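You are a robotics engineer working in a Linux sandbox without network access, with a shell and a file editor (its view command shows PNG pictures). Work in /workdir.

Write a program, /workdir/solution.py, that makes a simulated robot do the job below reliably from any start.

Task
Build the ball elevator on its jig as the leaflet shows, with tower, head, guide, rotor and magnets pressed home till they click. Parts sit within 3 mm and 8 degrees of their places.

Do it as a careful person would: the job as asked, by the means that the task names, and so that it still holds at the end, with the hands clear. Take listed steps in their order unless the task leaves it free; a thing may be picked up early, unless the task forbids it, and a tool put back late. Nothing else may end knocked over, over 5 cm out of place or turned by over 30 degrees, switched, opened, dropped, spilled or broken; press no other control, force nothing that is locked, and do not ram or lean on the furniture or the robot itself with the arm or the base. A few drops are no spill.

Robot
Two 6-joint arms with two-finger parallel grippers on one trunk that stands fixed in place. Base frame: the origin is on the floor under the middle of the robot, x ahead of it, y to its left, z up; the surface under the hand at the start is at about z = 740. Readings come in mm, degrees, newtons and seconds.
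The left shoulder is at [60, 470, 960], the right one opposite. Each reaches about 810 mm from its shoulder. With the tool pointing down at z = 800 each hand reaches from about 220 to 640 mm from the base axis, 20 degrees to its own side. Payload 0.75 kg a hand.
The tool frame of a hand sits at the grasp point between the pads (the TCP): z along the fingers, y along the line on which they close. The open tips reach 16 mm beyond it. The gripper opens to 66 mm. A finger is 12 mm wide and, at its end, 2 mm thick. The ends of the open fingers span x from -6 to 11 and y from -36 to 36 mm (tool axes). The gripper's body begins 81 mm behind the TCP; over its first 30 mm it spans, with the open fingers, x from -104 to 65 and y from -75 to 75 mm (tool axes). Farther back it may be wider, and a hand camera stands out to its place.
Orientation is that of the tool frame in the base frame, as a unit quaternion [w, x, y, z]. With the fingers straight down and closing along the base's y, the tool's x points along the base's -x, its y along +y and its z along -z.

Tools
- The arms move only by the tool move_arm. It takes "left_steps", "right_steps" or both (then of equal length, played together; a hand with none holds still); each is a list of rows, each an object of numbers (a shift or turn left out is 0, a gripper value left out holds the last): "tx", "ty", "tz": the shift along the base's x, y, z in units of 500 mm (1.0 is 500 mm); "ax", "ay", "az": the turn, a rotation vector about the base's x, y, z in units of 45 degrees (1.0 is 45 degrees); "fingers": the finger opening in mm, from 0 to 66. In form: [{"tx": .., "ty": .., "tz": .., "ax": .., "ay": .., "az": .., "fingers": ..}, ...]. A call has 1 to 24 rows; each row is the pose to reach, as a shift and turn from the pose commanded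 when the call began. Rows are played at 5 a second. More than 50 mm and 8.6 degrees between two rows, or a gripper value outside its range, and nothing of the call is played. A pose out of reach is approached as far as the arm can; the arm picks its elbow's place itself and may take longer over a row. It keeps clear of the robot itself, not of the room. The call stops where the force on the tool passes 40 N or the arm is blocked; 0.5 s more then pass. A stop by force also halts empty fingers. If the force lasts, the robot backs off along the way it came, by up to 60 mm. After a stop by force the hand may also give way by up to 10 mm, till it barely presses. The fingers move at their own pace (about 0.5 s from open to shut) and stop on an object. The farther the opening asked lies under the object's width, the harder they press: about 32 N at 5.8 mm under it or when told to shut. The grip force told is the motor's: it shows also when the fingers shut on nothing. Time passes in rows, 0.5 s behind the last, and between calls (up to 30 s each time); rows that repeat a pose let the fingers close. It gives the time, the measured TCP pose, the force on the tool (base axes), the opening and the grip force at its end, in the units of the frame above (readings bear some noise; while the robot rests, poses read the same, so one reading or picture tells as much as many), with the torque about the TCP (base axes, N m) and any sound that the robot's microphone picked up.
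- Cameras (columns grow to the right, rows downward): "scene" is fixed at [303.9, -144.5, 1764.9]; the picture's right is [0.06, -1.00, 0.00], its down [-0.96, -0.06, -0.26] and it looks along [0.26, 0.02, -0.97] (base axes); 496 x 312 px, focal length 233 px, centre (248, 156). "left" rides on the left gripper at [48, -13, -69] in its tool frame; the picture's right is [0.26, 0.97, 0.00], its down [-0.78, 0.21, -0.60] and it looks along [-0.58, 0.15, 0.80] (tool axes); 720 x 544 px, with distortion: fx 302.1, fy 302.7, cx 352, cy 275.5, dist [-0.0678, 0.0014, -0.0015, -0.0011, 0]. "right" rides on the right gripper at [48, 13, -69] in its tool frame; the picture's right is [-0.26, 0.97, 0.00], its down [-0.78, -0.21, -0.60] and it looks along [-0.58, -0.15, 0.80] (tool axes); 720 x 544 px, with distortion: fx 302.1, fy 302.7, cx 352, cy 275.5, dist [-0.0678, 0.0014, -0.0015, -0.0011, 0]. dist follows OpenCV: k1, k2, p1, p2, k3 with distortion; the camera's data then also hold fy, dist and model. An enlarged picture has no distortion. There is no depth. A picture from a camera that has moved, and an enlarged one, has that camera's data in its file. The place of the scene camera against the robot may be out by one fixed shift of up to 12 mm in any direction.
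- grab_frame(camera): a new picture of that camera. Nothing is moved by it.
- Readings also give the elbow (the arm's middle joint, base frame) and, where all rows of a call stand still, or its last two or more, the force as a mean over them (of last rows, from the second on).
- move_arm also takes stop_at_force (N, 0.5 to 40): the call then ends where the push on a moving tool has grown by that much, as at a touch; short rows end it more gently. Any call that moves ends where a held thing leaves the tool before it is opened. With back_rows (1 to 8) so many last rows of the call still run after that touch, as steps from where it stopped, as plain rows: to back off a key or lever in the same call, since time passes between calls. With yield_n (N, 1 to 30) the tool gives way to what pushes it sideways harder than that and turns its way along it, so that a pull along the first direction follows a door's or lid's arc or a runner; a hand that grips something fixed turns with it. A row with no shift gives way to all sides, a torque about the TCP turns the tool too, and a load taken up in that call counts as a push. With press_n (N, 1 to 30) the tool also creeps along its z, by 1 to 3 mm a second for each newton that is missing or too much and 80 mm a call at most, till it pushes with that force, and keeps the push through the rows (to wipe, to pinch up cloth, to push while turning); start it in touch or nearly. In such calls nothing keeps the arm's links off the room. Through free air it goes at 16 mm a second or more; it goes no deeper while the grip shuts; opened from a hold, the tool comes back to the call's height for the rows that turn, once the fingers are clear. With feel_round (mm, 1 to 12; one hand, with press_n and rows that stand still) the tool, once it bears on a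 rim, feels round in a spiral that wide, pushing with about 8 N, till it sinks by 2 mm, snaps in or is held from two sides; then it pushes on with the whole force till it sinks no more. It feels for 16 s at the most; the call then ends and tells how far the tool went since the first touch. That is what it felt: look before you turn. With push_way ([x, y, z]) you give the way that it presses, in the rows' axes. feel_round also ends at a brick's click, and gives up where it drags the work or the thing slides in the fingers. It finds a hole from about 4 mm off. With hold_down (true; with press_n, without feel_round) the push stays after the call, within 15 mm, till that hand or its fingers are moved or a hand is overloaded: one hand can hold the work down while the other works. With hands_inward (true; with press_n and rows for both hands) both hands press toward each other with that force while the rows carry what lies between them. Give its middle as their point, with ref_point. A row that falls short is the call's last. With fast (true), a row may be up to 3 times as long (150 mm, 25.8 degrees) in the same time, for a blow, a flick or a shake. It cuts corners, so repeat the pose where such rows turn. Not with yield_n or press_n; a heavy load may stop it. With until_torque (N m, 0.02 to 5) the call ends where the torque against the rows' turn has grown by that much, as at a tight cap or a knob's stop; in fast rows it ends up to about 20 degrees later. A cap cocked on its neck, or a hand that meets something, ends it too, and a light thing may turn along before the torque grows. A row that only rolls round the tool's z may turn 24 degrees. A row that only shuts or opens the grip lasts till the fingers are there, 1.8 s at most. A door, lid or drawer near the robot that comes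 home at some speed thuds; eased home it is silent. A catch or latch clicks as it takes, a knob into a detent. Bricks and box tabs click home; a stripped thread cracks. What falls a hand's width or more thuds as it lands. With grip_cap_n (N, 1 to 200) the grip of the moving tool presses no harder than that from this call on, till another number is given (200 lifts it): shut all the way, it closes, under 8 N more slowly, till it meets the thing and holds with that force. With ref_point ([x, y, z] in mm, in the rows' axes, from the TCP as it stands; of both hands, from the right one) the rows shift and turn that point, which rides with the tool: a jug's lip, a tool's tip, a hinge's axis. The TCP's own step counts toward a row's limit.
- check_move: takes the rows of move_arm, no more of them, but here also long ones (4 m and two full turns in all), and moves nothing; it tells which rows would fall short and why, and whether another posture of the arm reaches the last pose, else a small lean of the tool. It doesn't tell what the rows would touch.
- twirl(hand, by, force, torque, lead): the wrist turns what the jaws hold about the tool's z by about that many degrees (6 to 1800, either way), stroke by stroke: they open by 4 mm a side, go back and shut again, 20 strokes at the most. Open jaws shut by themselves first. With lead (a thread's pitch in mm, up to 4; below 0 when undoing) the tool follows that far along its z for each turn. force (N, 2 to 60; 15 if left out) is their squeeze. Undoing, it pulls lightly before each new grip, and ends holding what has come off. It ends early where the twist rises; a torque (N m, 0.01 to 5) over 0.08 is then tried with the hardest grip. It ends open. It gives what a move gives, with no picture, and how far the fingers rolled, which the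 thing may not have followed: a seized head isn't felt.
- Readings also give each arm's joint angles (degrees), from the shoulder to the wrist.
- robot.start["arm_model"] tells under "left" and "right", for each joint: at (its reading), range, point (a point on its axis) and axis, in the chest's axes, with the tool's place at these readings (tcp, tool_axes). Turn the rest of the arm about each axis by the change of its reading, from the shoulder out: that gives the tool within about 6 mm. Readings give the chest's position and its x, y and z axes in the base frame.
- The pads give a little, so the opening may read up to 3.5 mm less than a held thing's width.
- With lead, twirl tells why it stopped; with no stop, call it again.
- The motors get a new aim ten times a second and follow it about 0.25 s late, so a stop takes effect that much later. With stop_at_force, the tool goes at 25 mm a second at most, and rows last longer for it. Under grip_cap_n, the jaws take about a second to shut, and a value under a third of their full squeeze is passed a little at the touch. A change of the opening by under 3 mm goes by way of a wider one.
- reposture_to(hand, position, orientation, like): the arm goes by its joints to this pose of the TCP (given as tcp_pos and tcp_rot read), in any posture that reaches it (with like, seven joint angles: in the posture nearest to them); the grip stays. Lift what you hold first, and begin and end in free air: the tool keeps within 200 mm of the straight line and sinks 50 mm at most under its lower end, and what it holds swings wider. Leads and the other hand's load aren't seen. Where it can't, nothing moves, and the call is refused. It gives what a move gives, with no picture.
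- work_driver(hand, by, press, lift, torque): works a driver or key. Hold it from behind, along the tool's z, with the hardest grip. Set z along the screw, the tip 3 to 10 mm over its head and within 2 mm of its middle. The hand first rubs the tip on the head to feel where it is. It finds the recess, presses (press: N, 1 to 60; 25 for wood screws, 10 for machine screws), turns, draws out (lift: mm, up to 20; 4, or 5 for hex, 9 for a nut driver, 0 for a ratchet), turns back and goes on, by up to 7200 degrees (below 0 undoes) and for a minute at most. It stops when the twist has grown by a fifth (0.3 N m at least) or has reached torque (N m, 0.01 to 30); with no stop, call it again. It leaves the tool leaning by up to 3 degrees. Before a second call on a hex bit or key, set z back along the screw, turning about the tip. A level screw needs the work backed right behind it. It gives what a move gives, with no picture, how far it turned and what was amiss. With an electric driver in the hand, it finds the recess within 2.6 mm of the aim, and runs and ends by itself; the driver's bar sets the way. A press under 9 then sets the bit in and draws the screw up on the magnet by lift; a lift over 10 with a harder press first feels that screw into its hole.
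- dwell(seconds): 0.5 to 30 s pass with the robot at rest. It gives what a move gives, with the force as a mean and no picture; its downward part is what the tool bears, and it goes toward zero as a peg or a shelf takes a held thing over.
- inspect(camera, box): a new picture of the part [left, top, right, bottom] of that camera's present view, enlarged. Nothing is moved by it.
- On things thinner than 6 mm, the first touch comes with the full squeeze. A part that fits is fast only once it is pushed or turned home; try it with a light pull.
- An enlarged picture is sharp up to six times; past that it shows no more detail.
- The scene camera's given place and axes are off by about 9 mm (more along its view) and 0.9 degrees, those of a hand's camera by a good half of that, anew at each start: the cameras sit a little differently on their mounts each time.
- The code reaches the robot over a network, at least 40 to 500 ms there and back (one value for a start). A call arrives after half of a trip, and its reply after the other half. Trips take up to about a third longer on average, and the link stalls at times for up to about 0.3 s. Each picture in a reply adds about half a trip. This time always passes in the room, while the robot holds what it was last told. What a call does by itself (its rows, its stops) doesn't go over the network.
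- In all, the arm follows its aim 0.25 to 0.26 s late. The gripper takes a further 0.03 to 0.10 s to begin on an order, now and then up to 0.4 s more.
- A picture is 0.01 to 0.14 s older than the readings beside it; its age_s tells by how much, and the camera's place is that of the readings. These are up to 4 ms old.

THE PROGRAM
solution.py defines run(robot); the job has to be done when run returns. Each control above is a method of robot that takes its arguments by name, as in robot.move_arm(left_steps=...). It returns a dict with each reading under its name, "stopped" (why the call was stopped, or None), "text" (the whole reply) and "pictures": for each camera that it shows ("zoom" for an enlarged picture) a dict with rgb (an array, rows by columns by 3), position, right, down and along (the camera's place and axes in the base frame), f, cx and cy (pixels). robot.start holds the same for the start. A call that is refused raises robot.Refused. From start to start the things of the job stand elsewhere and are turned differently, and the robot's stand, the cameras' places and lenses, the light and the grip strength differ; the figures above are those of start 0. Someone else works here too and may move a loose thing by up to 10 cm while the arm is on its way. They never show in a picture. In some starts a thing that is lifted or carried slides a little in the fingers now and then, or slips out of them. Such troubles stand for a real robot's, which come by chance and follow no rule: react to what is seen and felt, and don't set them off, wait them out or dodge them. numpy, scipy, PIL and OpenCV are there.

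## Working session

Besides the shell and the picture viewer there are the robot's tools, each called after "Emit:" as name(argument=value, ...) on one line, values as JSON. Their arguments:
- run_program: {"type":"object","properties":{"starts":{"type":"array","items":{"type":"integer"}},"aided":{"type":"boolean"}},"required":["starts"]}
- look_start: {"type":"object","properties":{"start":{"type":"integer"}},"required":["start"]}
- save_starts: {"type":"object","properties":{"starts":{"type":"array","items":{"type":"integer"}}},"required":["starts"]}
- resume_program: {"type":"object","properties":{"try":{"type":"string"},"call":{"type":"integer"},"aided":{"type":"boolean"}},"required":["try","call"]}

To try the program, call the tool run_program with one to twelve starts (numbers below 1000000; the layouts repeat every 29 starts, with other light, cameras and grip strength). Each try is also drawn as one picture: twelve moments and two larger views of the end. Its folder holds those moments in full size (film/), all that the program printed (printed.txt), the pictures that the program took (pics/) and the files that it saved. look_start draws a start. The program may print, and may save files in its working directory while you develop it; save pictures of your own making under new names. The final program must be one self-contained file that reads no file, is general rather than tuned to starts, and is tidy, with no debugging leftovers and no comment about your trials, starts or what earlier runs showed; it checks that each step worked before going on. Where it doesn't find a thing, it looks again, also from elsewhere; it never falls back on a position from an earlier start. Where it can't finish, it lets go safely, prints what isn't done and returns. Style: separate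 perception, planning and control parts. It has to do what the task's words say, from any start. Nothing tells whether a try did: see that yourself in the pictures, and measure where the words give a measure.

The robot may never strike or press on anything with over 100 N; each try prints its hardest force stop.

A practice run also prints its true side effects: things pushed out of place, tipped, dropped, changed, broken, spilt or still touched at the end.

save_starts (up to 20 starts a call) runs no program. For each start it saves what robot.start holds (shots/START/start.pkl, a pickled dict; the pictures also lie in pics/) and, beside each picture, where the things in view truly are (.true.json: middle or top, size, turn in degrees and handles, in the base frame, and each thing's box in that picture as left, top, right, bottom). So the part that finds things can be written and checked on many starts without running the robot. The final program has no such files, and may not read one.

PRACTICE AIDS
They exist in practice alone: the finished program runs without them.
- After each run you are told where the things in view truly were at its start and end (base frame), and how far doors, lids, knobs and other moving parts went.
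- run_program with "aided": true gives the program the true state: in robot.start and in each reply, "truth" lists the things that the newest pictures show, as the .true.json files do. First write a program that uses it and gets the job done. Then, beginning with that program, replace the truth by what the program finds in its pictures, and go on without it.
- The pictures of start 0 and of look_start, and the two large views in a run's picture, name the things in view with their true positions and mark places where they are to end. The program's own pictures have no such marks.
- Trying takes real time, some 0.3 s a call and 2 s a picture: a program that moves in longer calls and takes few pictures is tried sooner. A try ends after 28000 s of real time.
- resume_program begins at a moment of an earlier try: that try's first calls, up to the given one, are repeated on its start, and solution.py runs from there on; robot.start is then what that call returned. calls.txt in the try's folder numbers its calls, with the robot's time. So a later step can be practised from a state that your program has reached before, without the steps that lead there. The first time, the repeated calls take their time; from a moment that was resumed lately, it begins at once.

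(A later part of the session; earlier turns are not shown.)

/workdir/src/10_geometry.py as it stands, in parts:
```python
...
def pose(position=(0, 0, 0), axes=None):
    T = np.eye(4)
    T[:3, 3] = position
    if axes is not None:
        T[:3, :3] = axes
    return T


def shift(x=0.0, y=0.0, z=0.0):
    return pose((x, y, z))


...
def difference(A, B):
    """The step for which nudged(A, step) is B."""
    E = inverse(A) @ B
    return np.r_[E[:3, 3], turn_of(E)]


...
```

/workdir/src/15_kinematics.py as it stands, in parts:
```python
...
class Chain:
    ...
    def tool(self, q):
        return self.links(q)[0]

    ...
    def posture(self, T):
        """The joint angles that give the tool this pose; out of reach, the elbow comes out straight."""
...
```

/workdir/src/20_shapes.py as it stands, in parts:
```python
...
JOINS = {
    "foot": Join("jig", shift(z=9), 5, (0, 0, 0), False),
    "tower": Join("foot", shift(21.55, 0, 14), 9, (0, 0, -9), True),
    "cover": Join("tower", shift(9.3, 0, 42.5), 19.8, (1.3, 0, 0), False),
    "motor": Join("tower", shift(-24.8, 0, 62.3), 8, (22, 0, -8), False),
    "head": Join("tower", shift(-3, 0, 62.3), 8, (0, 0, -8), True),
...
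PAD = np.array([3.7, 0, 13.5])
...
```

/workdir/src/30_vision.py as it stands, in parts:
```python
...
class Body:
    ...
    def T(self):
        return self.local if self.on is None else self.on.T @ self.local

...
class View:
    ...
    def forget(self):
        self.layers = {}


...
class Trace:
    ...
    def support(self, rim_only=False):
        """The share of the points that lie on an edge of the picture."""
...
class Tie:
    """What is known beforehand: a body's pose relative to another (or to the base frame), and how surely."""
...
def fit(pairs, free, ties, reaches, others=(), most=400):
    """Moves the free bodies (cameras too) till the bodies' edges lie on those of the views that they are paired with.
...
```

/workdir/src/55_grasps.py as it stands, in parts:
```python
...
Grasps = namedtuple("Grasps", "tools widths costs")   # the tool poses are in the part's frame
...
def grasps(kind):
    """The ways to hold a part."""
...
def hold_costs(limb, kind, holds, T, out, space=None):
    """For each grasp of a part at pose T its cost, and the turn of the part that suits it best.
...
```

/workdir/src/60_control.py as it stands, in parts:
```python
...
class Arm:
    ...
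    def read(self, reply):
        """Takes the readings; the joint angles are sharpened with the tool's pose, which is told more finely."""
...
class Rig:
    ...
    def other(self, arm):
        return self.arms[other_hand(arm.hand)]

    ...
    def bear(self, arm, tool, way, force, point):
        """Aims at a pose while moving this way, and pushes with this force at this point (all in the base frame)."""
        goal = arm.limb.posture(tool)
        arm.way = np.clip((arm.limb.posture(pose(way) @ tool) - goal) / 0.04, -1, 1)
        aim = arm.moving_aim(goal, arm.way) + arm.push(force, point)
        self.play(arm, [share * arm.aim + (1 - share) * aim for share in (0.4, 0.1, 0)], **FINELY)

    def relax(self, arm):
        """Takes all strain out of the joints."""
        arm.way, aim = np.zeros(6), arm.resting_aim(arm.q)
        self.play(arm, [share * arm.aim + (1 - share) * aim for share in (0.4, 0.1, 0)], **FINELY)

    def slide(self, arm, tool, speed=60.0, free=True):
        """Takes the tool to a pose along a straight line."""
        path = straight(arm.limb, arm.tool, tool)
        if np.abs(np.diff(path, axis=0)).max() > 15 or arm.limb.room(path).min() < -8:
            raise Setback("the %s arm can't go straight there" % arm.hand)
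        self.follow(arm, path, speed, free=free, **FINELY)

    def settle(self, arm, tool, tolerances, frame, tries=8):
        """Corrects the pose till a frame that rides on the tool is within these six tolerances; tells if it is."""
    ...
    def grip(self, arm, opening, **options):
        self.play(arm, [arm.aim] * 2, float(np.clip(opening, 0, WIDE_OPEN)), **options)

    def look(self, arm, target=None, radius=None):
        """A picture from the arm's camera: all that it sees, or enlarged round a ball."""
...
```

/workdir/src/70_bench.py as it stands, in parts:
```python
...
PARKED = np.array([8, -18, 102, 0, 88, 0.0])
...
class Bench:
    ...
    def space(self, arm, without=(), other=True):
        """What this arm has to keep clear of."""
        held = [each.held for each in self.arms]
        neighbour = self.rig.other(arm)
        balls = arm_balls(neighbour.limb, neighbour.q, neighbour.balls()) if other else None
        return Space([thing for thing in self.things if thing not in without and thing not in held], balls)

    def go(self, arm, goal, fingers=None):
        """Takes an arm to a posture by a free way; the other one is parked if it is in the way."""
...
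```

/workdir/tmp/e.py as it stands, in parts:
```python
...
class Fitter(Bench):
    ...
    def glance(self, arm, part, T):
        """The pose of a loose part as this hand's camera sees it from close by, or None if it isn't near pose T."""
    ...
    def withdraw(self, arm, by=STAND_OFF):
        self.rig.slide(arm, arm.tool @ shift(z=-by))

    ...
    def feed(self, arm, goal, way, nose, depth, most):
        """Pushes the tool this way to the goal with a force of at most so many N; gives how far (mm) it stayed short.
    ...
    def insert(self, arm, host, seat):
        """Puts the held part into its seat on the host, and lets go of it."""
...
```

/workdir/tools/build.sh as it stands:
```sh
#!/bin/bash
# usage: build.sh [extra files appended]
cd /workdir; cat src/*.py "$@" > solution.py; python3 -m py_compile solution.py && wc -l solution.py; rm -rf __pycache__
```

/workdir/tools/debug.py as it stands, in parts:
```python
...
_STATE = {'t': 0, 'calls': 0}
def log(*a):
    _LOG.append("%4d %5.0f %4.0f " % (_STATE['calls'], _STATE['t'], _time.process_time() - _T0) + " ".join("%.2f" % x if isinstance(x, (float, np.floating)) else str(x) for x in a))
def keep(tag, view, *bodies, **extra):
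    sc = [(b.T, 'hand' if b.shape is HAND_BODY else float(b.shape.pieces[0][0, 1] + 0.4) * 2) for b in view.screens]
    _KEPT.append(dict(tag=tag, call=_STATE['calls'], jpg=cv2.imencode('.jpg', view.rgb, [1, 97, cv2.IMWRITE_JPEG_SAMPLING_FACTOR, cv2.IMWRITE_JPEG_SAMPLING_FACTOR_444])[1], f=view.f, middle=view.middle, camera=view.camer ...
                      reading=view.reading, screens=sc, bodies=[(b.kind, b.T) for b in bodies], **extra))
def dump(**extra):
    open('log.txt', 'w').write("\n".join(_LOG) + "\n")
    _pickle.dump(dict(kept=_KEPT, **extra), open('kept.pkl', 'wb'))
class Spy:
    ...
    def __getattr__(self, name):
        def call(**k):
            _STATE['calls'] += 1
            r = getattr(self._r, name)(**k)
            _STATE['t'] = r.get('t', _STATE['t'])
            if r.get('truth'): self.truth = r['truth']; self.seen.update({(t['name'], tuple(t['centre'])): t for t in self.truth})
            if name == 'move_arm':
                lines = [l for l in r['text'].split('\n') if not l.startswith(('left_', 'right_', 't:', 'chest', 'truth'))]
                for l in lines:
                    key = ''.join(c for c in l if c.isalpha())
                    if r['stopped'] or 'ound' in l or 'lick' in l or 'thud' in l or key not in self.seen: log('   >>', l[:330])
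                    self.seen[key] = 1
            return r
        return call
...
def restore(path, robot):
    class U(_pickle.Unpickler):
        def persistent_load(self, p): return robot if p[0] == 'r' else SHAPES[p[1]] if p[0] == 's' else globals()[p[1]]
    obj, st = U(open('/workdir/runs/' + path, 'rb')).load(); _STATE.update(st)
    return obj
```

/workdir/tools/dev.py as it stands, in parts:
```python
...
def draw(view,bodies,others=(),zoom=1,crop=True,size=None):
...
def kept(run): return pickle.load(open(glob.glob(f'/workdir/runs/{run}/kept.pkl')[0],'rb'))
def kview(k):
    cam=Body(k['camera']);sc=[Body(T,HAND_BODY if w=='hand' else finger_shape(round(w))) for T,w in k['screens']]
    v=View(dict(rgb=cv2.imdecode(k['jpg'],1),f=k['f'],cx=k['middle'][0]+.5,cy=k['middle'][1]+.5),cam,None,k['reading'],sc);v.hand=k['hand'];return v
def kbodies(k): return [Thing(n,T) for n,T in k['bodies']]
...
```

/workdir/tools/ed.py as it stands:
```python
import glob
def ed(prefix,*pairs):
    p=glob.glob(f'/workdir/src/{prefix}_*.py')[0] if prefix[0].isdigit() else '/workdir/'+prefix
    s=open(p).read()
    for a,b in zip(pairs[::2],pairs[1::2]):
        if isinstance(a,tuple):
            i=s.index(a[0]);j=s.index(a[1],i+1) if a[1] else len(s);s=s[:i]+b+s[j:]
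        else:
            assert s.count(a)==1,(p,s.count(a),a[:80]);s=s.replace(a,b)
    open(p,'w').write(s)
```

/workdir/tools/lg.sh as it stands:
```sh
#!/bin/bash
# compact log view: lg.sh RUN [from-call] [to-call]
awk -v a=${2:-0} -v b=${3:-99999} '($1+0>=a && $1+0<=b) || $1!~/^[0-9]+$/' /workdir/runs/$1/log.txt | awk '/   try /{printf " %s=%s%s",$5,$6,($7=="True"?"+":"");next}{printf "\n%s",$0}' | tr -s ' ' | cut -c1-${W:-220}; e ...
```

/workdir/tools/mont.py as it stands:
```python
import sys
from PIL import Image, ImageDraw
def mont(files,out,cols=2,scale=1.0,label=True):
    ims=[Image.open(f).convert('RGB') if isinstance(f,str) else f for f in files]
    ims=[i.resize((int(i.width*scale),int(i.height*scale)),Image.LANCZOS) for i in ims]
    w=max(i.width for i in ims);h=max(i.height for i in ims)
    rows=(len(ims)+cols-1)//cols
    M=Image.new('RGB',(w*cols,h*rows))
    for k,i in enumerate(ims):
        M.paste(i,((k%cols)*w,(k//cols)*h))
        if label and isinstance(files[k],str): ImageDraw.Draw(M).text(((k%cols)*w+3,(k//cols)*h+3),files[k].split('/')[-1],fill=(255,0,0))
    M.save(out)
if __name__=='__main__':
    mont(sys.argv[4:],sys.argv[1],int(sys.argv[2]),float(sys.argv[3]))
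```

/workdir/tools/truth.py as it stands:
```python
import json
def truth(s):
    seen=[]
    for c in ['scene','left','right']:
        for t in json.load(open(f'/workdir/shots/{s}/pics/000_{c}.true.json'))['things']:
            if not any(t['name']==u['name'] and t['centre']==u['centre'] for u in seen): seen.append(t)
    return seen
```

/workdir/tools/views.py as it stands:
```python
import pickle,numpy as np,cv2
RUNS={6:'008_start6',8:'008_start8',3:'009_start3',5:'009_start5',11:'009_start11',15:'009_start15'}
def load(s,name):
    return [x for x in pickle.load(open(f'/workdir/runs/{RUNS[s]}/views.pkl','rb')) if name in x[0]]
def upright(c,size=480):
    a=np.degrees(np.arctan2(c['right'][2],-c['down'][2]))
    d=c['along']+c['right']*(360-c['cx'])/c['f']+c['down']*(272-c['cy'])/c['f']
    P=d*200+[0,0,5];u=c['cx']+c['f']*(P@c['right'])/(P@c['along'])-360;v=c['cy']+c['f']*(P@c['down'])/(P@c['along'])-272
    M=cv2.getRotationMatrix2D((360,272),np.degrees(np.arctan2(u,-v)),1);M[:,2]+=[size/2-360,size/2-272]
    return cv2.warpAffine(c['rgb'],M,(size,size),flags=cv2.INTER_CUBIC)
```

Emit:
resume_program(try="026_start16", call=567, aided=true)

```text
start 16: the program ran to its end; ended at 1126 s after 78 calls; force stops 0; side effects: tall guide is still touched; picture: runs/027_start16/film.png
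truly, at the start (base frame, mm): elevator jig middle [475.0, -5.0, 747.0], turned -90.0 degrees; elevator foot middle [621.0, -74.0, 747.0], turned 179.0 degrees; motor cover middle [389.0, -16.0, 745.0], turned -9.0 degrees; gear motor middle [487.0, -237.0, 752.0], turned -30.0 degrees; elevator tower middle [351.0, -404.0, 776.0], turned -88.0 degrees; chute head middle [405.0, -212.0, 776.0], turned -125.0 degrees; curved ball guide middle [393.0, 217.0, 753.0], turned 136.0 degrees; three-armed rotor middle [619.0, 142.0, 751.0], turned 158.0 degrees; rod magnet middle [316.0, 270.0, 747.0], turned -12.0 degrees; rod magnet middle [637.0, 296.0, 747.0], turned -39.0 degrees; rod magnet middle [491.0, 370.0, 747.0], turned 87.0 degrees; elevator parts tray middle [435.0, -240.0, 749.0], turned -90.0 degrees; rotor parts tray middle [435.0, 230.0, 746.0], turned -90.0 degrees
truly, at the end (base frame, mm): elevator jig middle [475.0, -5.0, 747.0], turned -90.0 degrees; elevator foot middle [475.0, -5.0, 760.0], turned -90.0 degrees; motor cover middle [475.0, -40.0, 827.0], turned -89.0 degrees; gear motor middle [475.0, -12.0, 830.0], turned 93.0 degrees; elevator tower middle [475.0, -26.0, 794.0], turned -89.0 degrees; chute head middle [476.0, -19.0, 855.0], turned -90.0 degrees; curved ball guide middle [479.0, -4.0, 890.0], turned -90.0 degrees; three-armed rotor middle [619.0, 142.0, 751.0], turned 158.0 degrees; rod magnet middle [316.0, 270.0, 747.0], turned -12.0 degrees; rod magnet middle [637.0, 296.0, 747.0], turned -39.0 degrees; rod magnet middle [491.0, 370.0, 747.0], turned 87.0 degrees; elevator parts tray middle [435.0, -240.0, 749.0], turned -90.0 degrees; rotor parts tray middle [435.0, 230.0, 746.0], turned -90.0 degrees; ball elevator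 leaflet middle [818.0, -33.0, 873.0], turned -95.0 degrees
```

```bash
cd /workdir; ls runs | tail -2; tools/lg.sh $(ls runs | tail -1)
```

```text
026_start5
027_start16

 568 969 1 >> right joints allow a turn about the tool's z of: [170.0, -170.0]
 569 975 1 >> left joints allow a turn about the tool's z of: [90.0, -260.0]
 625 1101 3 glance guide 0.85 [-2.18 -2.17 1.17] 3.29
 627 1104 3 glance guide 0.84 [-0.4 0.07 0.8 ] 5.08 trim=1.87 trim=1.87 trim=2.48 trim=1.34 trim=1.72 trim=0.78
 640 1122 3 lift [0.12 0.05 0.9 ] [ 5. -4.5 -4. ]
 641 1122 3 [('or jig', 747.0), ('r foot', 758.0), (' cover', 825.0), (' motor', 828.0), (' tower', 792.0), ('e head', 853.0), (' guide', 888.0)]
 642 1124 3 lift [-0.19 -0.22 2.19] [ 5.5 -4.6 -5.9]
 643 1124 3 [('or jig', 747.0), ('r foot', 759.0), (' cover', 826.0), (' motor', 829.0), (' tower', 793.0), ('e head', 854.0), (' guide', 889.0)]
 644 1126 3 lift [-0.05 -0.09 2.88] [ 3.7 -2.9 -7.5]
 645 1126 3 [('or jig', 747.0), ('r foot', 760.0), (' cover', 827.0), (' motor', 830.0), (' tower', 794.0), ('e head', 855.0), (' guide', 890.0)]
```

```bash
cd /workdir && export OMP_NUM_THREADS=1; cat > tmp/seats.py <<'E'
import sys
exec(open('/workdir/tools/dev.py').read())
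D=kept(sys.argv[1]);ks=[k for k in D['kept'] if k['tag']=='asm']
B=kbodies(ks[0]);T={b.kind:b for b in B};views=[kview(k) for k in ks]
for a,b in zip(views[::2],views[1::2]): b.camera=a.camera
cams=[v.camera for v in views[::2]];parts=[b for b in B if b.kind!='jig']
ties=[Tie(c,(1.5,.4)) for c in cams]
pairs=[(v,b) for v in views for b in B]
for v in views[::2]:
    fit([(v,b) for b in B],[v.camera],[t for t in ties if t.body is v.camera],(3,2,1.2),B,120);v.forget()
ties+=[Tie(p,(2,4)) for p in parts]
tr,cov=fit(pairs,cams+parts,ties,(1.5,1.2,.8,.6,.4,.4),B,200)
for p in parts:
    j=JOINS[p.kind];print(p.kind,difference(T[j.host].T@j.seat,p.T),'in jig',difference(T['jig'].T,p.T),'sup %.2f'%np.mean([t.support() for t in tr if t.body is p and len(t)>20]))
os.path.exists('tmp/a.png') and os.remove('tmp/a.png')
mont([draw(views[i],B,B,crop=False,size=540) for i in eval(sys.argv[2])],'tmp/a.png',3)
E
python3 tmp/seats.py 027_start16 "(0,3,4,6,9,11,14,17,26)"
```

```text
motor [ 1.05  0.09 -0.    0.21 -0.01  0.1 ] in jig [-2.11 -0.66 86.22  0.26 -0.14  0.89] sup 0.63
guide [0.53 0.42 0.01 0.15 0.27 0.34] in jig [  9.15  15.53 143.49   0.15  -0.73   0.54] sup 0.71
cover [ 0.32 -0.37 -0.12 -0.22  0.29 -0.2 ] in jig [31.31 -0.64 66.38 -0.16  0.16  0.59] sup 0.86
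tower [-0.11  0.05  1.   -0.28 -0.4   0.73] in jig [21.77 -0.36 23.97  0.06 -0.13  0.79] sup 0.76
foot [ 0.26 -0.34  0.08  0.34  0.27  0.06] in jig [ 0.26 -0.34  9.08  0.34  0.27  0.06] sup 0.83
head [ 0.05  0.    0.56 -0.06 -0.87 -0.59] in jig [18.69 -0.46 86.83  0.   -1.    0.2 ] sup 0.76
```

View /workdir/tmp/a.png

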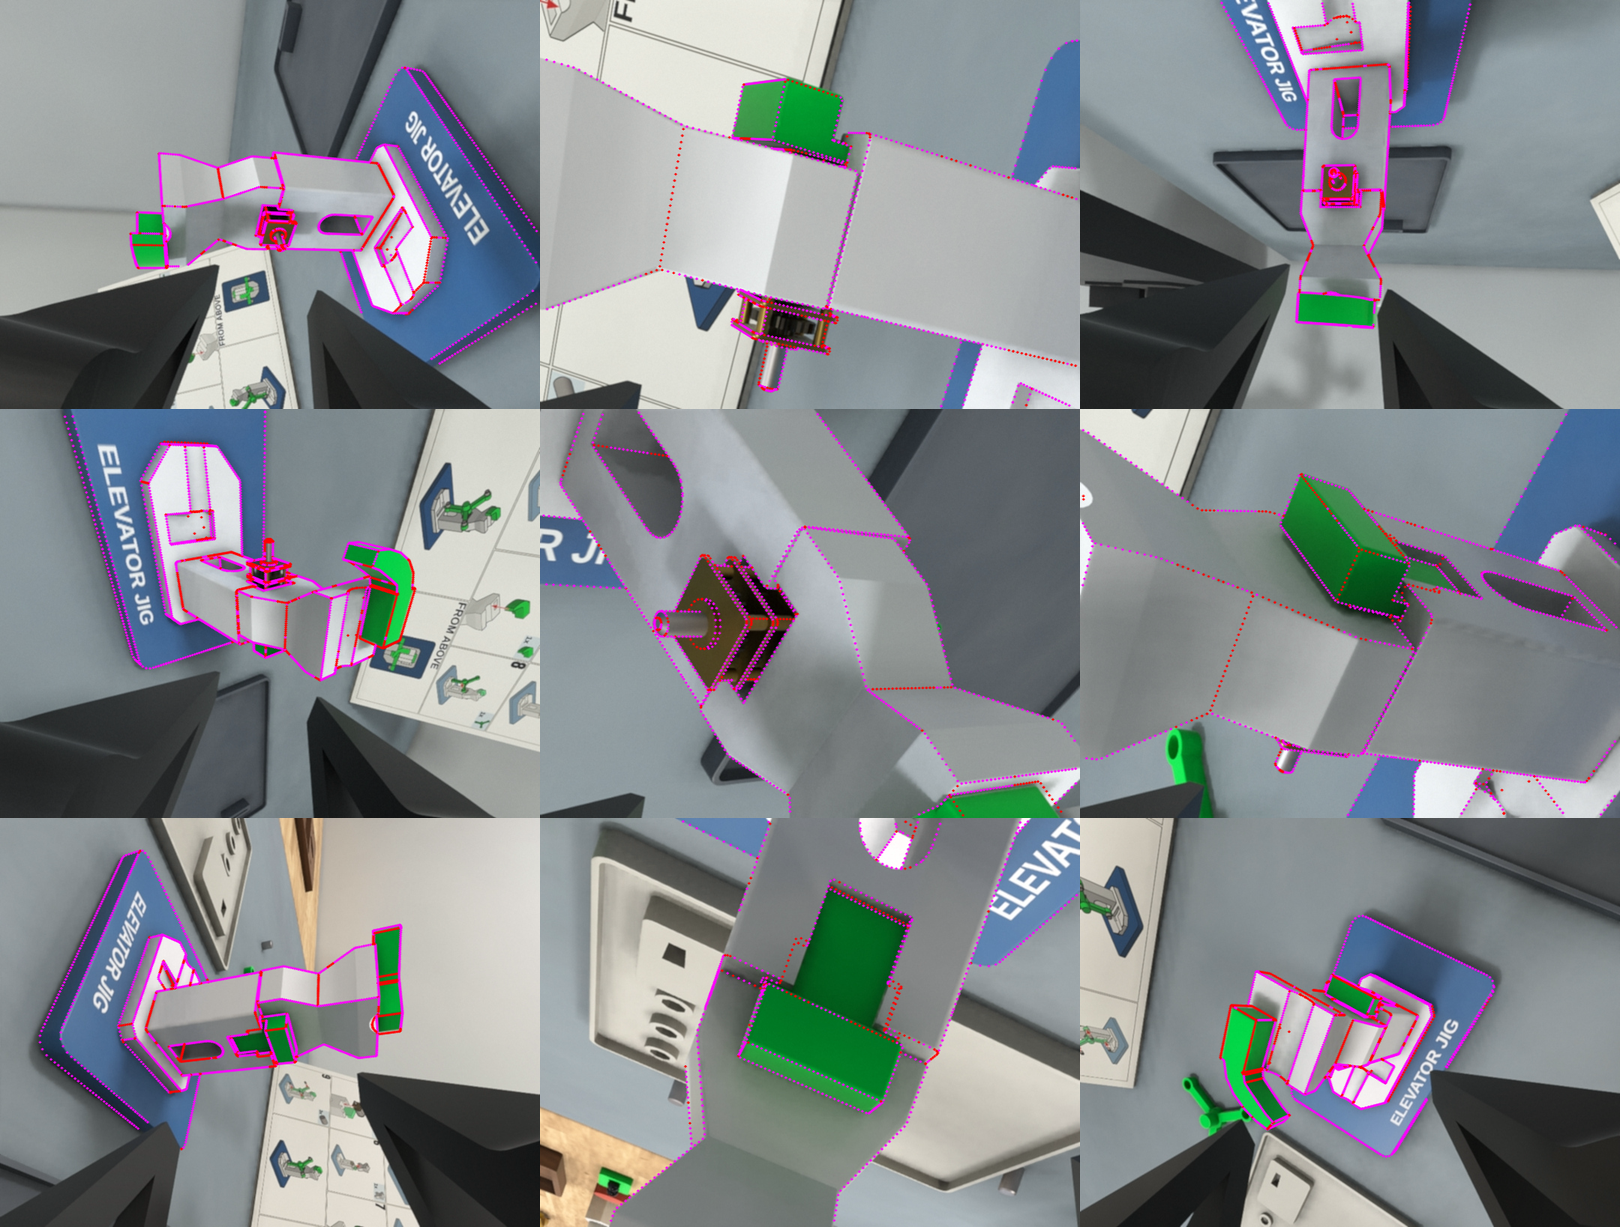

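View /workdir/runs/026_start16/film.png

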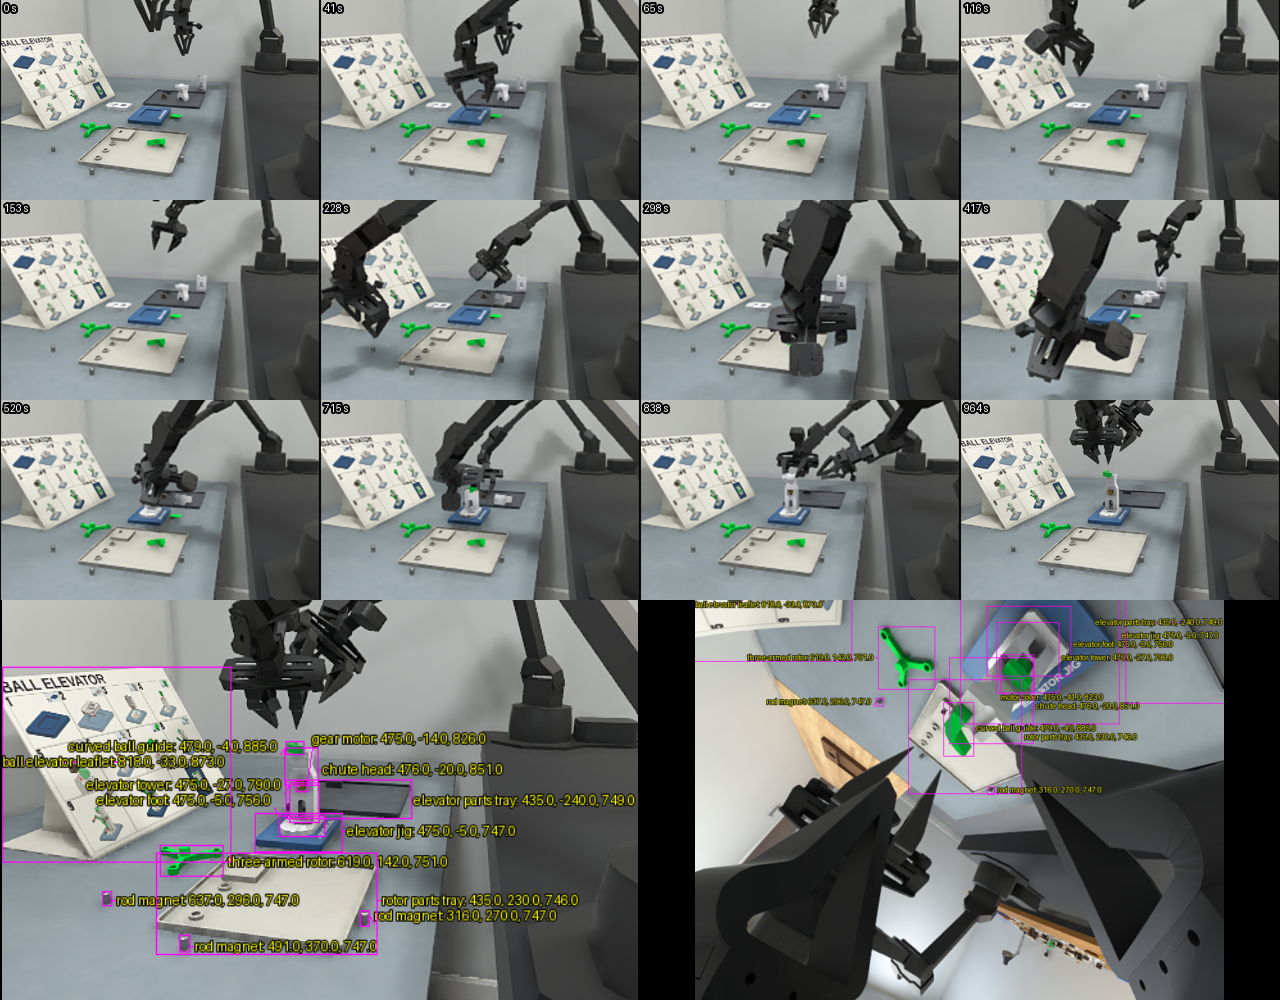

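```bash
cd /workdir && cat > exp/c9.py <<'E'
def seize(b, arm, part, H=None):
    rig = b.rig
    H = H or grasps(part.kind); cost, _ = hold_costs(arm.limb, part.kind, H, part.T, Z, b.space(arm, [part]))
    g, w = H.tools[cost.argmin()], H.widths[cost.argmin()]; log('seize', part.kind, cost.min(), g[:3, 2], g[:3, 3])
    rig.grip(arm, w + 16); b.go(arm, arm.limb.posture(part.T @ g @ shift(z=-45)))
    P = b.glance(arm, part, part.T); rig.slide(arm, P @ g @ shift(z=-14)); P = b.glance(arm, part, P); rig.slide(arm, P @ g)
    rig.settle(arm, P @ g, (1, .5, 1, 1.5, 1.5, 1.5), pose(PAD), 6); rig.relax(arm); rig.grip(arm, 0); rig.relax(arm)
def cycles(b, arm, n):
    rig = b.rig; t0 = arm.tool; holder = rig.other(arm); h0 = holder.tool
    for k in range(n):
        s = ''
        for F in (0, 2, 4, 6, 8, 11, 14, 17, 20, 24, 28):
            rig.bear(arm, shift(z=0.5) @ t0, Z, Z * F, t0[:3, 3]); d = arm.tool[2, 3] - t0[2, 3]; s += ' %d:%.1f(%.0f)' % (F, d, -arm.force[2])
            if d > 2.5: break
        log('pull', s, holder.tool[2, 3] - h0[2, 3]); keep('pull', rig.look(arm, t0[:3, 3], 60), *b.built)
        log([(t['name'][-5:], t['centre'][2]) for t in b.rig.robot.truth if np.hypot(t['centre'][0]-475, t['centre'][1]+20) < 50])
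        if d > 6:
            b.feed(arm, shift(z=4) @ t0, -Z, PAD, 4, 0.01)
        s = ''
        for F in (0, 1, 2, 4, 6, 8, 11, 14, 18, 22):
            rig.bear(arm, t0, -Z, -Z * F, t0[:3, 3]); d = arm.tool[2, 3] - t0[2, 3]; s += ' [%d]%d:%.1f(%.0f)' % (_STATE['calls'], F, d, arm.force[2])
        log('push', s)
def run(robot):
    robot = Spy(robot); b = restore('026_start16/state_guide.pkl', robot)
    try:
        rig = b.rig; T = {t.kind: t for t in b.things}; L, R = b.arms
        T['tower'].local = shift(z=1) @ T['tower'].local
        b.go(L, PARKED)
        H = grasps('tower'); k = (H.costs == 0) & (H.tools[:, 2, 2] > -.4); seize(b, R, T['tower'], Grasps(*(a[k] for a in H)))
        rig.bear(R, R.tool, -Z, -Z * 24, R.tool[:3, 3])
        seize(b, L, T['guide']); cycles(b, L, 3); rig.relax(L); rig.grip(L, 30); b.withdraw(L)
        H = grasps('head'); k = (H.costs == 0); seize(b, L, T['head'], Grasps(shift(z=-4) @ H.tools[k], H.widths[k] + 3, H.costs[k])); cycles(b, L, 4)
    except Exception: log(_tb.format_exc()[-900:])
    finally: dump()
E
tools/build.sh tools/debug.py exp/c9.py
```

```text
2424 solution.py
```

Emit:
resume_program(try="026_start16", call=567, aided=true)

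```text
start 16: the program ran to its end; ended at 1228 s after 187 calls; force stops 0; side effects: tall tower is still touched; tall head is still touched; picture: runs/028_start16/film.png
truly, at the start (base frame, mm): elevator jig middle [475.0, -5.0, 747.0], turned -90.0 degrees; elevator foot middle [621.0, -74.0, 747.0], turned 179.0 degrees; motor cover middle [389.0, -16.0, 745.0], turned -9.0 degrees; gear motor middle [487.0, -237.0, 752.0], turned -30.0 degrees; elevator tower middle [351.0, -404.0, 776.0], turned -88.0 degrees; chute head middle [405.0, -212.0, 776.0], turned -125.0 degrees; curved ball guide middle [393.0, 217.0, 753.0], turned 136.0 degrees; three-armed rotor middle [619.0, 142.0, 751.0], turned 158.0 degrees; rod magnet middle [316.0, 270.0, 747.0], turned -12.0 degrees; rod magnet middle [637.0, 296.0, 747.0], turned -39.0 degrees; rod magnet middle [491.0, 370.0, 747.0], turned 87.0 degrees; elevator parts tray middle [435.0, -240.0, 749.0], turned -90.0 degrees; rotor parts tray middle [435.0, 230.0, 746.0], turned -90.0 degrees
truly, at the end (base frame, mm): elevator jig middle [475.0, -5.0, 747.0], turned -90.0 degrees; elevator foot middle [475.0, -4.0, 756.0], turned -90.0 degrees; motor cover middle [476.0, -40.0, 823.0], turned -89.0 degrees; gear motor middle [475.0, -13.0, 826.0], turned -28.0 degrees; elevator tower middle [475.0, -26.0, 790.0], turned -89.0 degrees; chute head middle [477.0, -20.0, 850.0], turned -89.0 degrees; curved ball guide middle [480.0, -3.0, 885.0], turned -91.0 degrees; three-armed rotor middle [619.0, 142.0, 751.0], turned 158.0 degrees; rod magnet middle [316.0, 270.0, 747.0], turned -12.0 degrees; rod magnet middle [637.0, 296.0, 747.0], turned -39.0 degrees; rod magnet middle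 [491.0, 370.0, 747.0], turned 87.0 degrees; elevator parts tray middle [435.0, -240.0, 749.0], turned -90.0 degrees; rotor parts tray middle [435.0, 230.0, 746.0], turned -90.0 degrees; ball elevator leaflet middle [818.0, -33.0, 873.0], turned -95.0 degrees
```

```bash
cd /workdir; ls runs | tail -1; tools/lg.sh $(ls runs | tail -1)
```

```text
028_start16

 568 968 0 >> left joints allow a turn about the tool's z of: [170.0, -170.0]
 568 968 0 seize tower 1.78 [-0.94 0. -0.34] [11.42 0. 44.09]
 569 969 0 >> right joints allow a turn about the tool's z of: [300.0, -50.0]
 571 973 1 glance tower 0.73 [-0.79 0.56 -1.64] 2.35
 573 976 1 glance tower 0.77 [ 0.29 0.24 -0.1 ] 0.27 trim=1.49 trim=1.49 trim=1.35 trim=0.84
 582 988 1 seize guide 1.55 [0.94 0.34 0. ] [-35.62 -21.39 6.6 ]
 586 999 1 glance guide 0.92 [-1.18 -1.11 -0.65] 1.71
 588 1001 1 glance guide 0.90 [0. 0.14 0.56] 1.75 trim=1.93 trim=0.80
 598 1016 1 >> heard: pop
 598 1016 1 pull 0:0.1(4) 2:0.2(6) 4:0.3(8) 6:10.4(5) -0.09
 599 1016 1 [('r jig', 747.0), (' foot', 756.0), ('cover', 823.0), ('motor', 826.0), ('tower', 790.0), (' head', 851.0), ('guide', 898.0)]
 600 1017 1 feed [1.3 0.03 5.38] F 0.00 [0. 0.] read [-3.12 -0.16 2.2 ] rot [ 0.44 -0.02 -0.17] 12.20
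 601 1019 1 feed [ 1.65 -0.39 5.48] F 0.00 [0.39 0.01] read [-2.6 -0.3 1.5] rot [ 0.52 -0.17 -0.28] 12.20
 602 1020 1 feed [0.68 1.67 3.4 ] F 2.00 [ 0.88 -0.11] read [-2.1 -0.3 2.3] rot [ 0.05 0.37 -0.2 ] 12.20
 603 1022 1 feed [0.87 0.47 0.36] F 1.00 [1.09 0.4 ] read [-2.52 0.14 2.5 ] rot [-0.02 0.04 -0.31] 12.20
 604 1023 1 feed [ 0.88 0.62 -1.05] F 0.00 [1.35 0.54] read [-3.82 0.24 3.8 ] rot [-0.05 0.08 -0.25] 12.20
 605 1024 1 feed [ 0.74 0.61 -2.27] F 0.00 [1.61 0.72] read [-3.5 -0. 3.1] rot [-0.06 0.1 -0.27] 12.20
 606 1026 1 feed [ 0.94 0.36 -2.55] F 0.00 [1.83 0.91] read [-4. 1. 2.6] rot [ 0.01 0.1 -0.26] 12.20
 607 1027 1 feed [ 0.89 0.37 -2.7 ] F 0.01 [2.12 1.02] read [-4.22 -0.46 3.7 ] rot [ 0.14 0.14 -0.33] 12.20
 611 1033 1 >> heard: snap
 617 1041 1 push [608]0:1.3(3) [609]1:0.9(3) [610]2:0.7(4) [611]4:-0.2(6) [612]6:-0.3(9) [613]8:-0.9(10) [614]11:-1.3(11) [615]14:-1.5(15) [616]18:-1.9(20) [617]22:-2.3(24)
 620 1045 1 pull 0:-1.8(6) 2:-1.6(8) 4:6.8(4) -0.30
 621 1045 1 [('r jig', 747.0), (' foot', 756.0), ('cover', 823.0), ('motor', 826.0), ('tower', 790.0), (' head', 851.0), ('guide', 894.0)]
 622 1047 1 feed [ 0.67 -0.81 2.7 ] F 0.00 [0. 0.] read [-5.46 -0.78 2. ] rot [ 0.58 -0.1 -0.15] 11.80
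 623 1048 1 feed [ 0.64 -0.3 1.79] F 0.00 [ 0.2 -0.24] read [-3.86 -0.48 2.2 ] rot [ 0.54 -0.1 -0.16] 11.80
 624 1050 1 feed [0.66 0.29 1.64] F 0.00 [ 0.39 -0.33] read [-4.26 -0.18 3.3 ] rot [ 0.44 0.16 -0.29] 11.80
 625 1051 1 feed [ 0.82 -0.03 1.43] F 0.01 [ 0.59 -0.24] read [-2.26 -1.18 2.2 ] rot [ 0.33 0.23 -0.33] 11.80
 626 1052 1 feed [ 1.63 -0.65 1.6 ] F 0.01 [0.7 0.54] read [-2.4 0.3 2.6] rot [ 0.42 -0.02 -0.4 ] 11.80
 627 1054 1 feed [1.43 0.91 2.03] F 0.01 [-0.18 -1. ] read [-3.36 -0.48 2.2 ] rot [ 0.56 0.03 -0.39] 11.80
 628 1055 1 feed [1.31 0.62 1.82] F 2.01 [ 1.76 -0.18] read [-1.9 -0.2 4. ] rot [ 0.5 0.12 -0.39] 11.80
 629 1056 1 feed [1.39 2.18 1.81] F 0.01 [ 3.35 -2.07] read [ 0.14 -1.98 3.6 ] rot [ 0.58 0.1 -0.43] 11.80
 630 1058 1 feed [ 1.46 -1.15 1.61] F 0.01 [5.02 2.72] read [-0.14 1.98 3.3 ] rot [ 0.53 0.09 -0.28] 11.80
 631 1059 1 feed [ 2.16 -3.04 1.61] F 0.01 [-0.06 2.89] read [-3.24 3.18 4. ] rot [ 0.52 -0.21 -0.4 ] 11.80
 632 1061 2 feed [1.45 2.73 1.91] F 0.01 [ 1.65 -4.06] read [-0.46 -3.28 4.2 ] rot [ 0.61 0.15 -0.24] 11.80
 633 1062 2 feed [-0.34 6.91 2.15] F 0.01 [ 7.85 -1.14] read [-0.68 -0.74 3.9 ] rot [ 0.64 1.09 -0.62] 11.80
 634 1063 2 feed [ 1.49 -0.55 1.61] F 2.01 [3.99 2.3 ] read [-0.42 0.94 3.7 ] rot [ 0.56 0.1 -0.23] 11.80
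 635 1065 2 feed [ 1.47 -0.95 1.31] F 0.01 [4.44 2.13] read [0.14 0.52 2.6 ] rot [ 0.53 0.08 -0.23] 11.80
 636 1066 2 feed [ 1.79 -4.73 0.8 ] F 0.01 [5.57 5.79] read [-2.34 4.38 3.9 ] rot [ 0.41 -0.13 -0.16] 11.80
 637 1068 2 feed [ 1.66 -2.37 0.93] F 0.01 [5. 0.43] read [ 0.22 -2.04 0.8 ] rot [ 0.49 -0.07 -0.4 ] 11.80
 647 1081 2 push [638]0:0.6(4) [639]1:-0.8(3) [640]2:-0.7(3) [641]4:-1.7(5) [642]6:-1.8(7) [643]8:-1.8(11) [644]11:-1.9(12) [645]14:-2.2(16) [646]18:-2.3(19) [647]22:-2.7(24)
 650 1086 2 pull 0:-1.7(5) 2:-1.3(7) 4:6.8(5) -0.51
 651 1086 2 [('r jig', 747.0), (' foot', 756.0), ('cover', 823.0), ('motor', 826.0), ('tower', 790.0), (' head', 851.0), ('guide', 895.0)]
 652 1087 2 feed [ 1.03 -1.52 2.86] F 0.00 [0. 0.] read [-5.16 -0.38 1.3 ] rot [ 0.35 -0.06 -0.19] 11.80
 653 1089 2 feed [0.81 0.34 2.74] F 0.00 [ 0.31 -0.46] read [-2.14 -1.52 2.1 ] rot [ 0.39 0.06 -0.31] 11.80
 654 1090 2 feed [0.95 0.43 2.36] F 2.00 [ 0.55 -0.35] read [-3.44 -1.42 5.6 ] rot [ 0.37 -0.01 -0.33] 11.80
 655 1092 2 feed [ 1.21 -0.22 2.15] F 4.00 [ 0.84 -0.22] read [-1.04 -1.72 6. ] rot [ 0.35 0.05 -0.46] 11.80
 656 1093 2 feed [ 1.29 -0.31 2.05] F 4.00 [1.06 0.5 ] read [-3.38 0.66 6.3 ] rot [ 0.36 -0.01 -0.21] 11.80
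 657 1094 2 feed [ 1.48 -0.37 1.93] F 4.00 [ 0.09 -0.93] read [-2.32 -1.76 6.6 ] rot [ 0.3 -0.05 -0.22] 11.80
 658 1096 2 feed [0.88 2.84 2.26] F 0.01 [ 3.23 -2.57] read [-0.48 -2.14 3.7 ] rot [ 0.38 0.35 -0.38] 11.80
 659 1097 2 feed [0.67 1.97 1.89] F 2.01 [2.3 0.36] read [-2.94 0.08 6. ] rot [ 0.42 0.49 -0.4 ] 11.80
 660 1098 2 feed [0.87 1.55 1.99] F 0.01 [2.5 0.95] read [-1.12 0.84 2.4 ] rot [ 0.46 0.39 -0.35] 11.80
 661 1100 2 feed [ 1.39 -1.92 1.68] F 0.01 [5.21 3.48] read [-0.86 1.02 3.5 ] rot [ 0.41 0.12 -0.11] 11.80
 662 1101 2 feed [ 1.5 -1.64 1.7 ] F 0.01 [3.18 0.84] read [-0.98 -0.14 2.2 ] rot [ 0.45 0.02 -0.29] 11.80
 663 1103 2 feed [ 1.88 -3.15 1.91] F 0.01 [0.56 2.92] read [-3.16 1.62 3.6 ] rot [ 0.48 -0.11 -0.22] 11.80
 664 1104 2 feed [-0.05 7.22 2.22] F 0.01 [ 2.19 -4.06] read [-1.8 -1.4 3.8] rot [ 0.56 0.88 -0.29] 11.80
 665 1105 2 feed [0.24 3.28 1.86] F 2.01 [4.18 1.57] read [0.36 1.98 4.5 ] rot [ 0.5 0.72 -0.44] 11.80
 666 1107 2 feed [ 1.45 -1.28 1.47] F 0.01 [4.25 2.56] read [-3.86 0.02 2.5 ] rot [ 0.43 0.19 -0.31] 11.80
 667 1108 2 feed [ 1.4 -1.35 1.37] F 0.01 [4.68 2.18] read [-3.26 1.82 3.3 ] rot [ 0.42 0.19 -0.3 ] 11.80
 668 1110 2 feed [1.25 0.21 1.04] F 0.01 [8.76 0.4 ] read [ 2.7 -1.4 2.1] rot [ 0.48 0.23 -0.56] 11.80
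 669 1111 2 feed [ 0.81 -1.11 -0.53] F 0.01 [5. 1.83] read [-2.12 -0.16 1.2 ] rot [ 0.25 0.32 -0.28] 11.80
 670 1112 2 feed [ 0.69 -1.16 -2.48] F 0.01 [5. 1.5] read [-2.32 -0.76 2.1 ] rot [ 0.09 0.37 -0.26] 11.80
 671 1114 2 feed [ 0.68 -1.43 -4.32] F 0.01 [5. 1.15] read [-4.16 -0.38 3.4 ] rot [-0.01 0.23 -0.17] 11.80
 681 1127 2 push [672]0:-0.4(3) [673]1:-0.3(3) [674]2:-0.8(4) [675]4:-1.9(6) [676]6:-2.0(9) [677]8:-2.1(10) [678]11:-2.2(13) [679]14:-2.3(15) [680]18:-2.3(20) [681]22:-2.6(23)
 684 1132 2 seize head 0.89 [ 0.64 0. -0.77] [-14.51 4. 55.46]
 688 1140 2 glance head 0.68 [-0.52 0.99 -0.16] 1.35
 690 1143 2 glance head 0.71 [-0.03 -0.2 -0.45] 0.69 trim=2.58 trim=3.36 trim=2.68 trim=0.86
 702 1160 2 pull 0:0.1(6) 2:1.3(6) 4:1.5(8) 6:2.6(9) 0.01
 703 1160 2 [('r jig', 747.0), (' foot', 756.0), ('cover', 823.0), ('motor', 826.0), ('tower', 790.0), (' head', 853.0), ('guide', 888.0)]
 713 1174 3 push [704]0:2.0(9) [705]1:1.3(11) [706]2:1.3(6) [707]4:1.3(8) [708]6:0.0(8) [709]8:-0.1(13) [710]11:-0.2(18) [711]14:-0.3(21) [712]18:-0.3(22) [713]22:-0.4(29)
 717 1180 3 pull 0:0.7(10) 2:1.8(9) 4:2.0(8) 6:4.1(8) -0.23
 718 1180 3 [('r jig', 747.0), (' foot', 756.0), ('cover', 823.0), ('motor', 826.0), ('tower', 790.0), (' head', 855.0), ('guide', 890.0)]
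 728 1194 3 push [719]0:4.3(9) [720]1:3.6(13) [721]2:3.5(10) [722]4:3.5(12) [723]6:3.4(13) [724]8:0.0(12) [725]11:-0.1(18) [726]14:-0.3(16) [727]18:-0.4(25) [728]22:-0.4(25)
 730 1197 3 pull 0:0.4(10) 2:2.9(7) -0.29
 731 1197 3 [('r jig', 747.0), (' foot', 756.0), ('cover', 823.0), ('motor', 826.0), ('tower', 790.0), (' head', 853.0), ('guide', 888.0)]
 741 1211 3 push [732]0:2.0(7) [733]1:1.5(8) [734]2:1.6(6) [735]4:1.6(8) [736]6:0.5(9) [737]8:0.2(12) [738]11:-0.0(19) [739]14:-0.2(19) [740]18:-0.3(22) [741]22:-0.5(25)
 743 1214 3 pull 0:0.3(12) 2:2.7(8) -0.38
 744 1214 3 [('r jig', 747.0), (' foot', 756.0), ('cover', 823.0), ('motor', 826.0), ('tower', 790.0), (' head', 853.0), ('guide', 888.0)]
 754 1228 3 push [745]0:1.6(8) [746]1:1.5(7) [747]2:1.3(9) [748]4:1.2(8) [749]6:-0.2(8) [750]8:-0.3(14) [751]11:-0.3(16) [752]14:-0.4(19) [753]18:-0.5(19) [754]22:-0.5(24)
```

```bash
cd /workdir && python3 - <<'E'
import sys;sys.path.insert(0,'tools')
from ed import ed
ed('tools/debug.py',("            if name == 'move_arm':","            return r"),"""            for l in r['text'].split('\\n'):
                if l.startswith('heard') or r['stopped'] and not l.startswith(('left_', 'right_', 't:', 'chest', 'truth')): log('   >>', name[:4], l[:330], repr(r.get('heard')))
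""")
ed('exp/c9.py',"cycles(b, L, 3)","cycles(b, L, 0)","cycles(b, L, 4)","cycles(b, L, 2)","seize(b, L, T['guide']); cycles(b, L, 0); rig.relax(L); rig.grip(L, 30); b.withdraw(L)","pass")
E
tools/build.sh tools/debug.py exp/c9.py
```

```text
2420 solution.py
```

Emit:
resume_program(try="026_start16", call=567, aided=true)

```text
start 16: the program ran to its end; ended at 1047 s after 56 calls; force stops 0; side effects: tall tower is still touched; tall head is still touched; picture: runs/029_start16/film.png
truly, at the start (base frame, mm): elevator jig middle [475.0, -5.0, 747.0], turned -90.0 degrees; elevator foot middle [621.0, -74.0, 747.0], turned 179.0 degrees; motor cover middle [389.0, -16.0, 745.0], turned -9.0 degrees; gear motor middle [487.0, -237.0, 752.0], turned -30.0 degrees; elevator tower middle [351.0, -404.0, 776.0], turned -88.0 degrees; chute head middle [405.0, -212.0, 776.0], turned -125.0 degrees; curved ball guide middle [393.0, 217.0, 753.0], turned 136.0 degrees; three-armed rotor middle [619.0, 142.0, 751.0], turned 158.0 degrees; rod magnet middle [316.0, 270.0, 747.0], turned -12.0 degrees; rod magnet middle [637.0, 296.0, 747.0], turned -39.0 degrees; rod magnet middle [491.0, 370.0, 747.0], turned 87.0 degrees; elevator parts tray middle [435.0, -240.0, 749.0], turned -90.0 degrees; rotor parts tray middle [435.0, 230.0, 746.0], turned -90.0 degrees
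truly, at the end (base frame, mm): elevator jig middle [475.0, -5.0, 747.0], turned -90.0 degrees; elevator foot middle [475.0, -5.0, 756.0], turned -90.0 degrees; motor cover middle [475.0, -41.0, 823.0], turned -90.0 degrees; gear motor middle [475.0, -14.0, 826.0], turned -49.0 degrees; elevator tower middle [475.0, -26.0, 790.0], turned -90.0 degrees; chute head middle [477.0, -20.0, 850.0], turned -90.0 degrees; curved ball guide middle [480.0, -3.0, 885.0], turned -90.0 degrees; three-armed rotor middle [619.0, 142.0, 751.0], turned 158.0 degrees; rod magnet middle [316.0, 270.0, 747.0], turned -12.0 degrees; rod magnet middle [637.0, 296.0, 747.0], turned -39.0 degrees; rod magnet middle [491.0, 370.0, 747.0], turned 87.0 degrees; elevator parts tray middle [435.0, -240.0, 749.0], turned -90.0 degrees; rotor parts tray middle [435.0, 230.0, 746.0], turned -90.0 degrees; ball elevator leaflet middle [818.0, -33.0, 873.0], turned -95.0 degrees
```

```bash
cd /workdir; ls runs | tail -1; tools/lg.sh $(ls runs | tail -1) | grep -v feed
```

```text
029_start16

 568 968 0 seize tower 1.78 [-0.94 0. -0.34] [11.42 0. 44.09]
 571 973 0 glance tower 0.73 [-0.84 -0.28 -1.66] 2.54
 573 976 0 glance tower 0.77 [ 0.39 1.12 -0.11] 0.17 trim=1.41 trim=1.19 trim=0.81
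 581 988 1 seize head 0.89 [ 0.64 0. -0.77] [-14.51 4. 55.46]
 584 994 1 glance head 0.68 [-0.83 1.47 -0.22] 0.75
 586 996 1 glance head 0.73 [ 0.07 -0.32 -0.05] 0.73 trim=0.72
 597 1012 1 pull 0:0.3(5) 2:0.4(8) 4:0.7(10) 6:1.0(11) 8:1.8(11) 11:3.0(13) 0.11
 598 1012 1 [('r jig', 747.0), (' foot', 756.0), ('cover', 823.0), ('motor', 826.0), ('tower', 790.0), (' head', 854.0), ('guide', 888.0)]
 608 1026 1 push [599]0:3.4(12) [600]1:3.4(10) [601]2:3.4(8) [602]4:1.9(9) [603]6:1.6(10) [604]8:0.9(10) [605]11:-0.2(13) [606]14:-0.4(21) [607]18:-0.4(21) [608]22:-0.4(26)
 612 1032 1 pull 0:0.1(10) 2:1.8(11) 4:2.1(11) 6:2.7(10) 0.14
 613 1032 1 [('r jig', 747.0), (' foot', 756.0), ('cover', 823.0), ('motor', 826.0), ('tower', 790.0), (' head', 853.0), ('guide', 888.0)]
 623 1046 1 push [614]0:2.7(6) [615]1:2.0(9) [616]2:1.5(9) [617]4:1.2(9) [618]6:0.0(9) [619]8:-0.5(13) [620]11:-0.5(17) [621]14:-0.5(18) [622]18:-0.6(22) [623]22:-0.6(25)
```

```bash
cd /workdir && export OMP_NUM_THREADS=1; python3 - <<'E'
exec(open('/workdir/tools/dev.py').read())
ks=[k for k in kept('026_start16')['kept'] if k['call'] in(458,) and k['tag']=='line'][1:]+[k for k in kept('026_start2')['kept'] if k['call'] in(374,) and k['tag']=='line'][2:]+[k for k in kept('026_start2')['kept'] if k['call'] in(405,)]+[k for k in kept('027_start16')['kept'] if k['tag']=='asm'][3:6:2]
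os.remove('tmp/a.png');mont([draw(kview(k),[],crop=False,size=620) for k in ks],'tmp/a.png',3)
E
```

```text
(no output)
```

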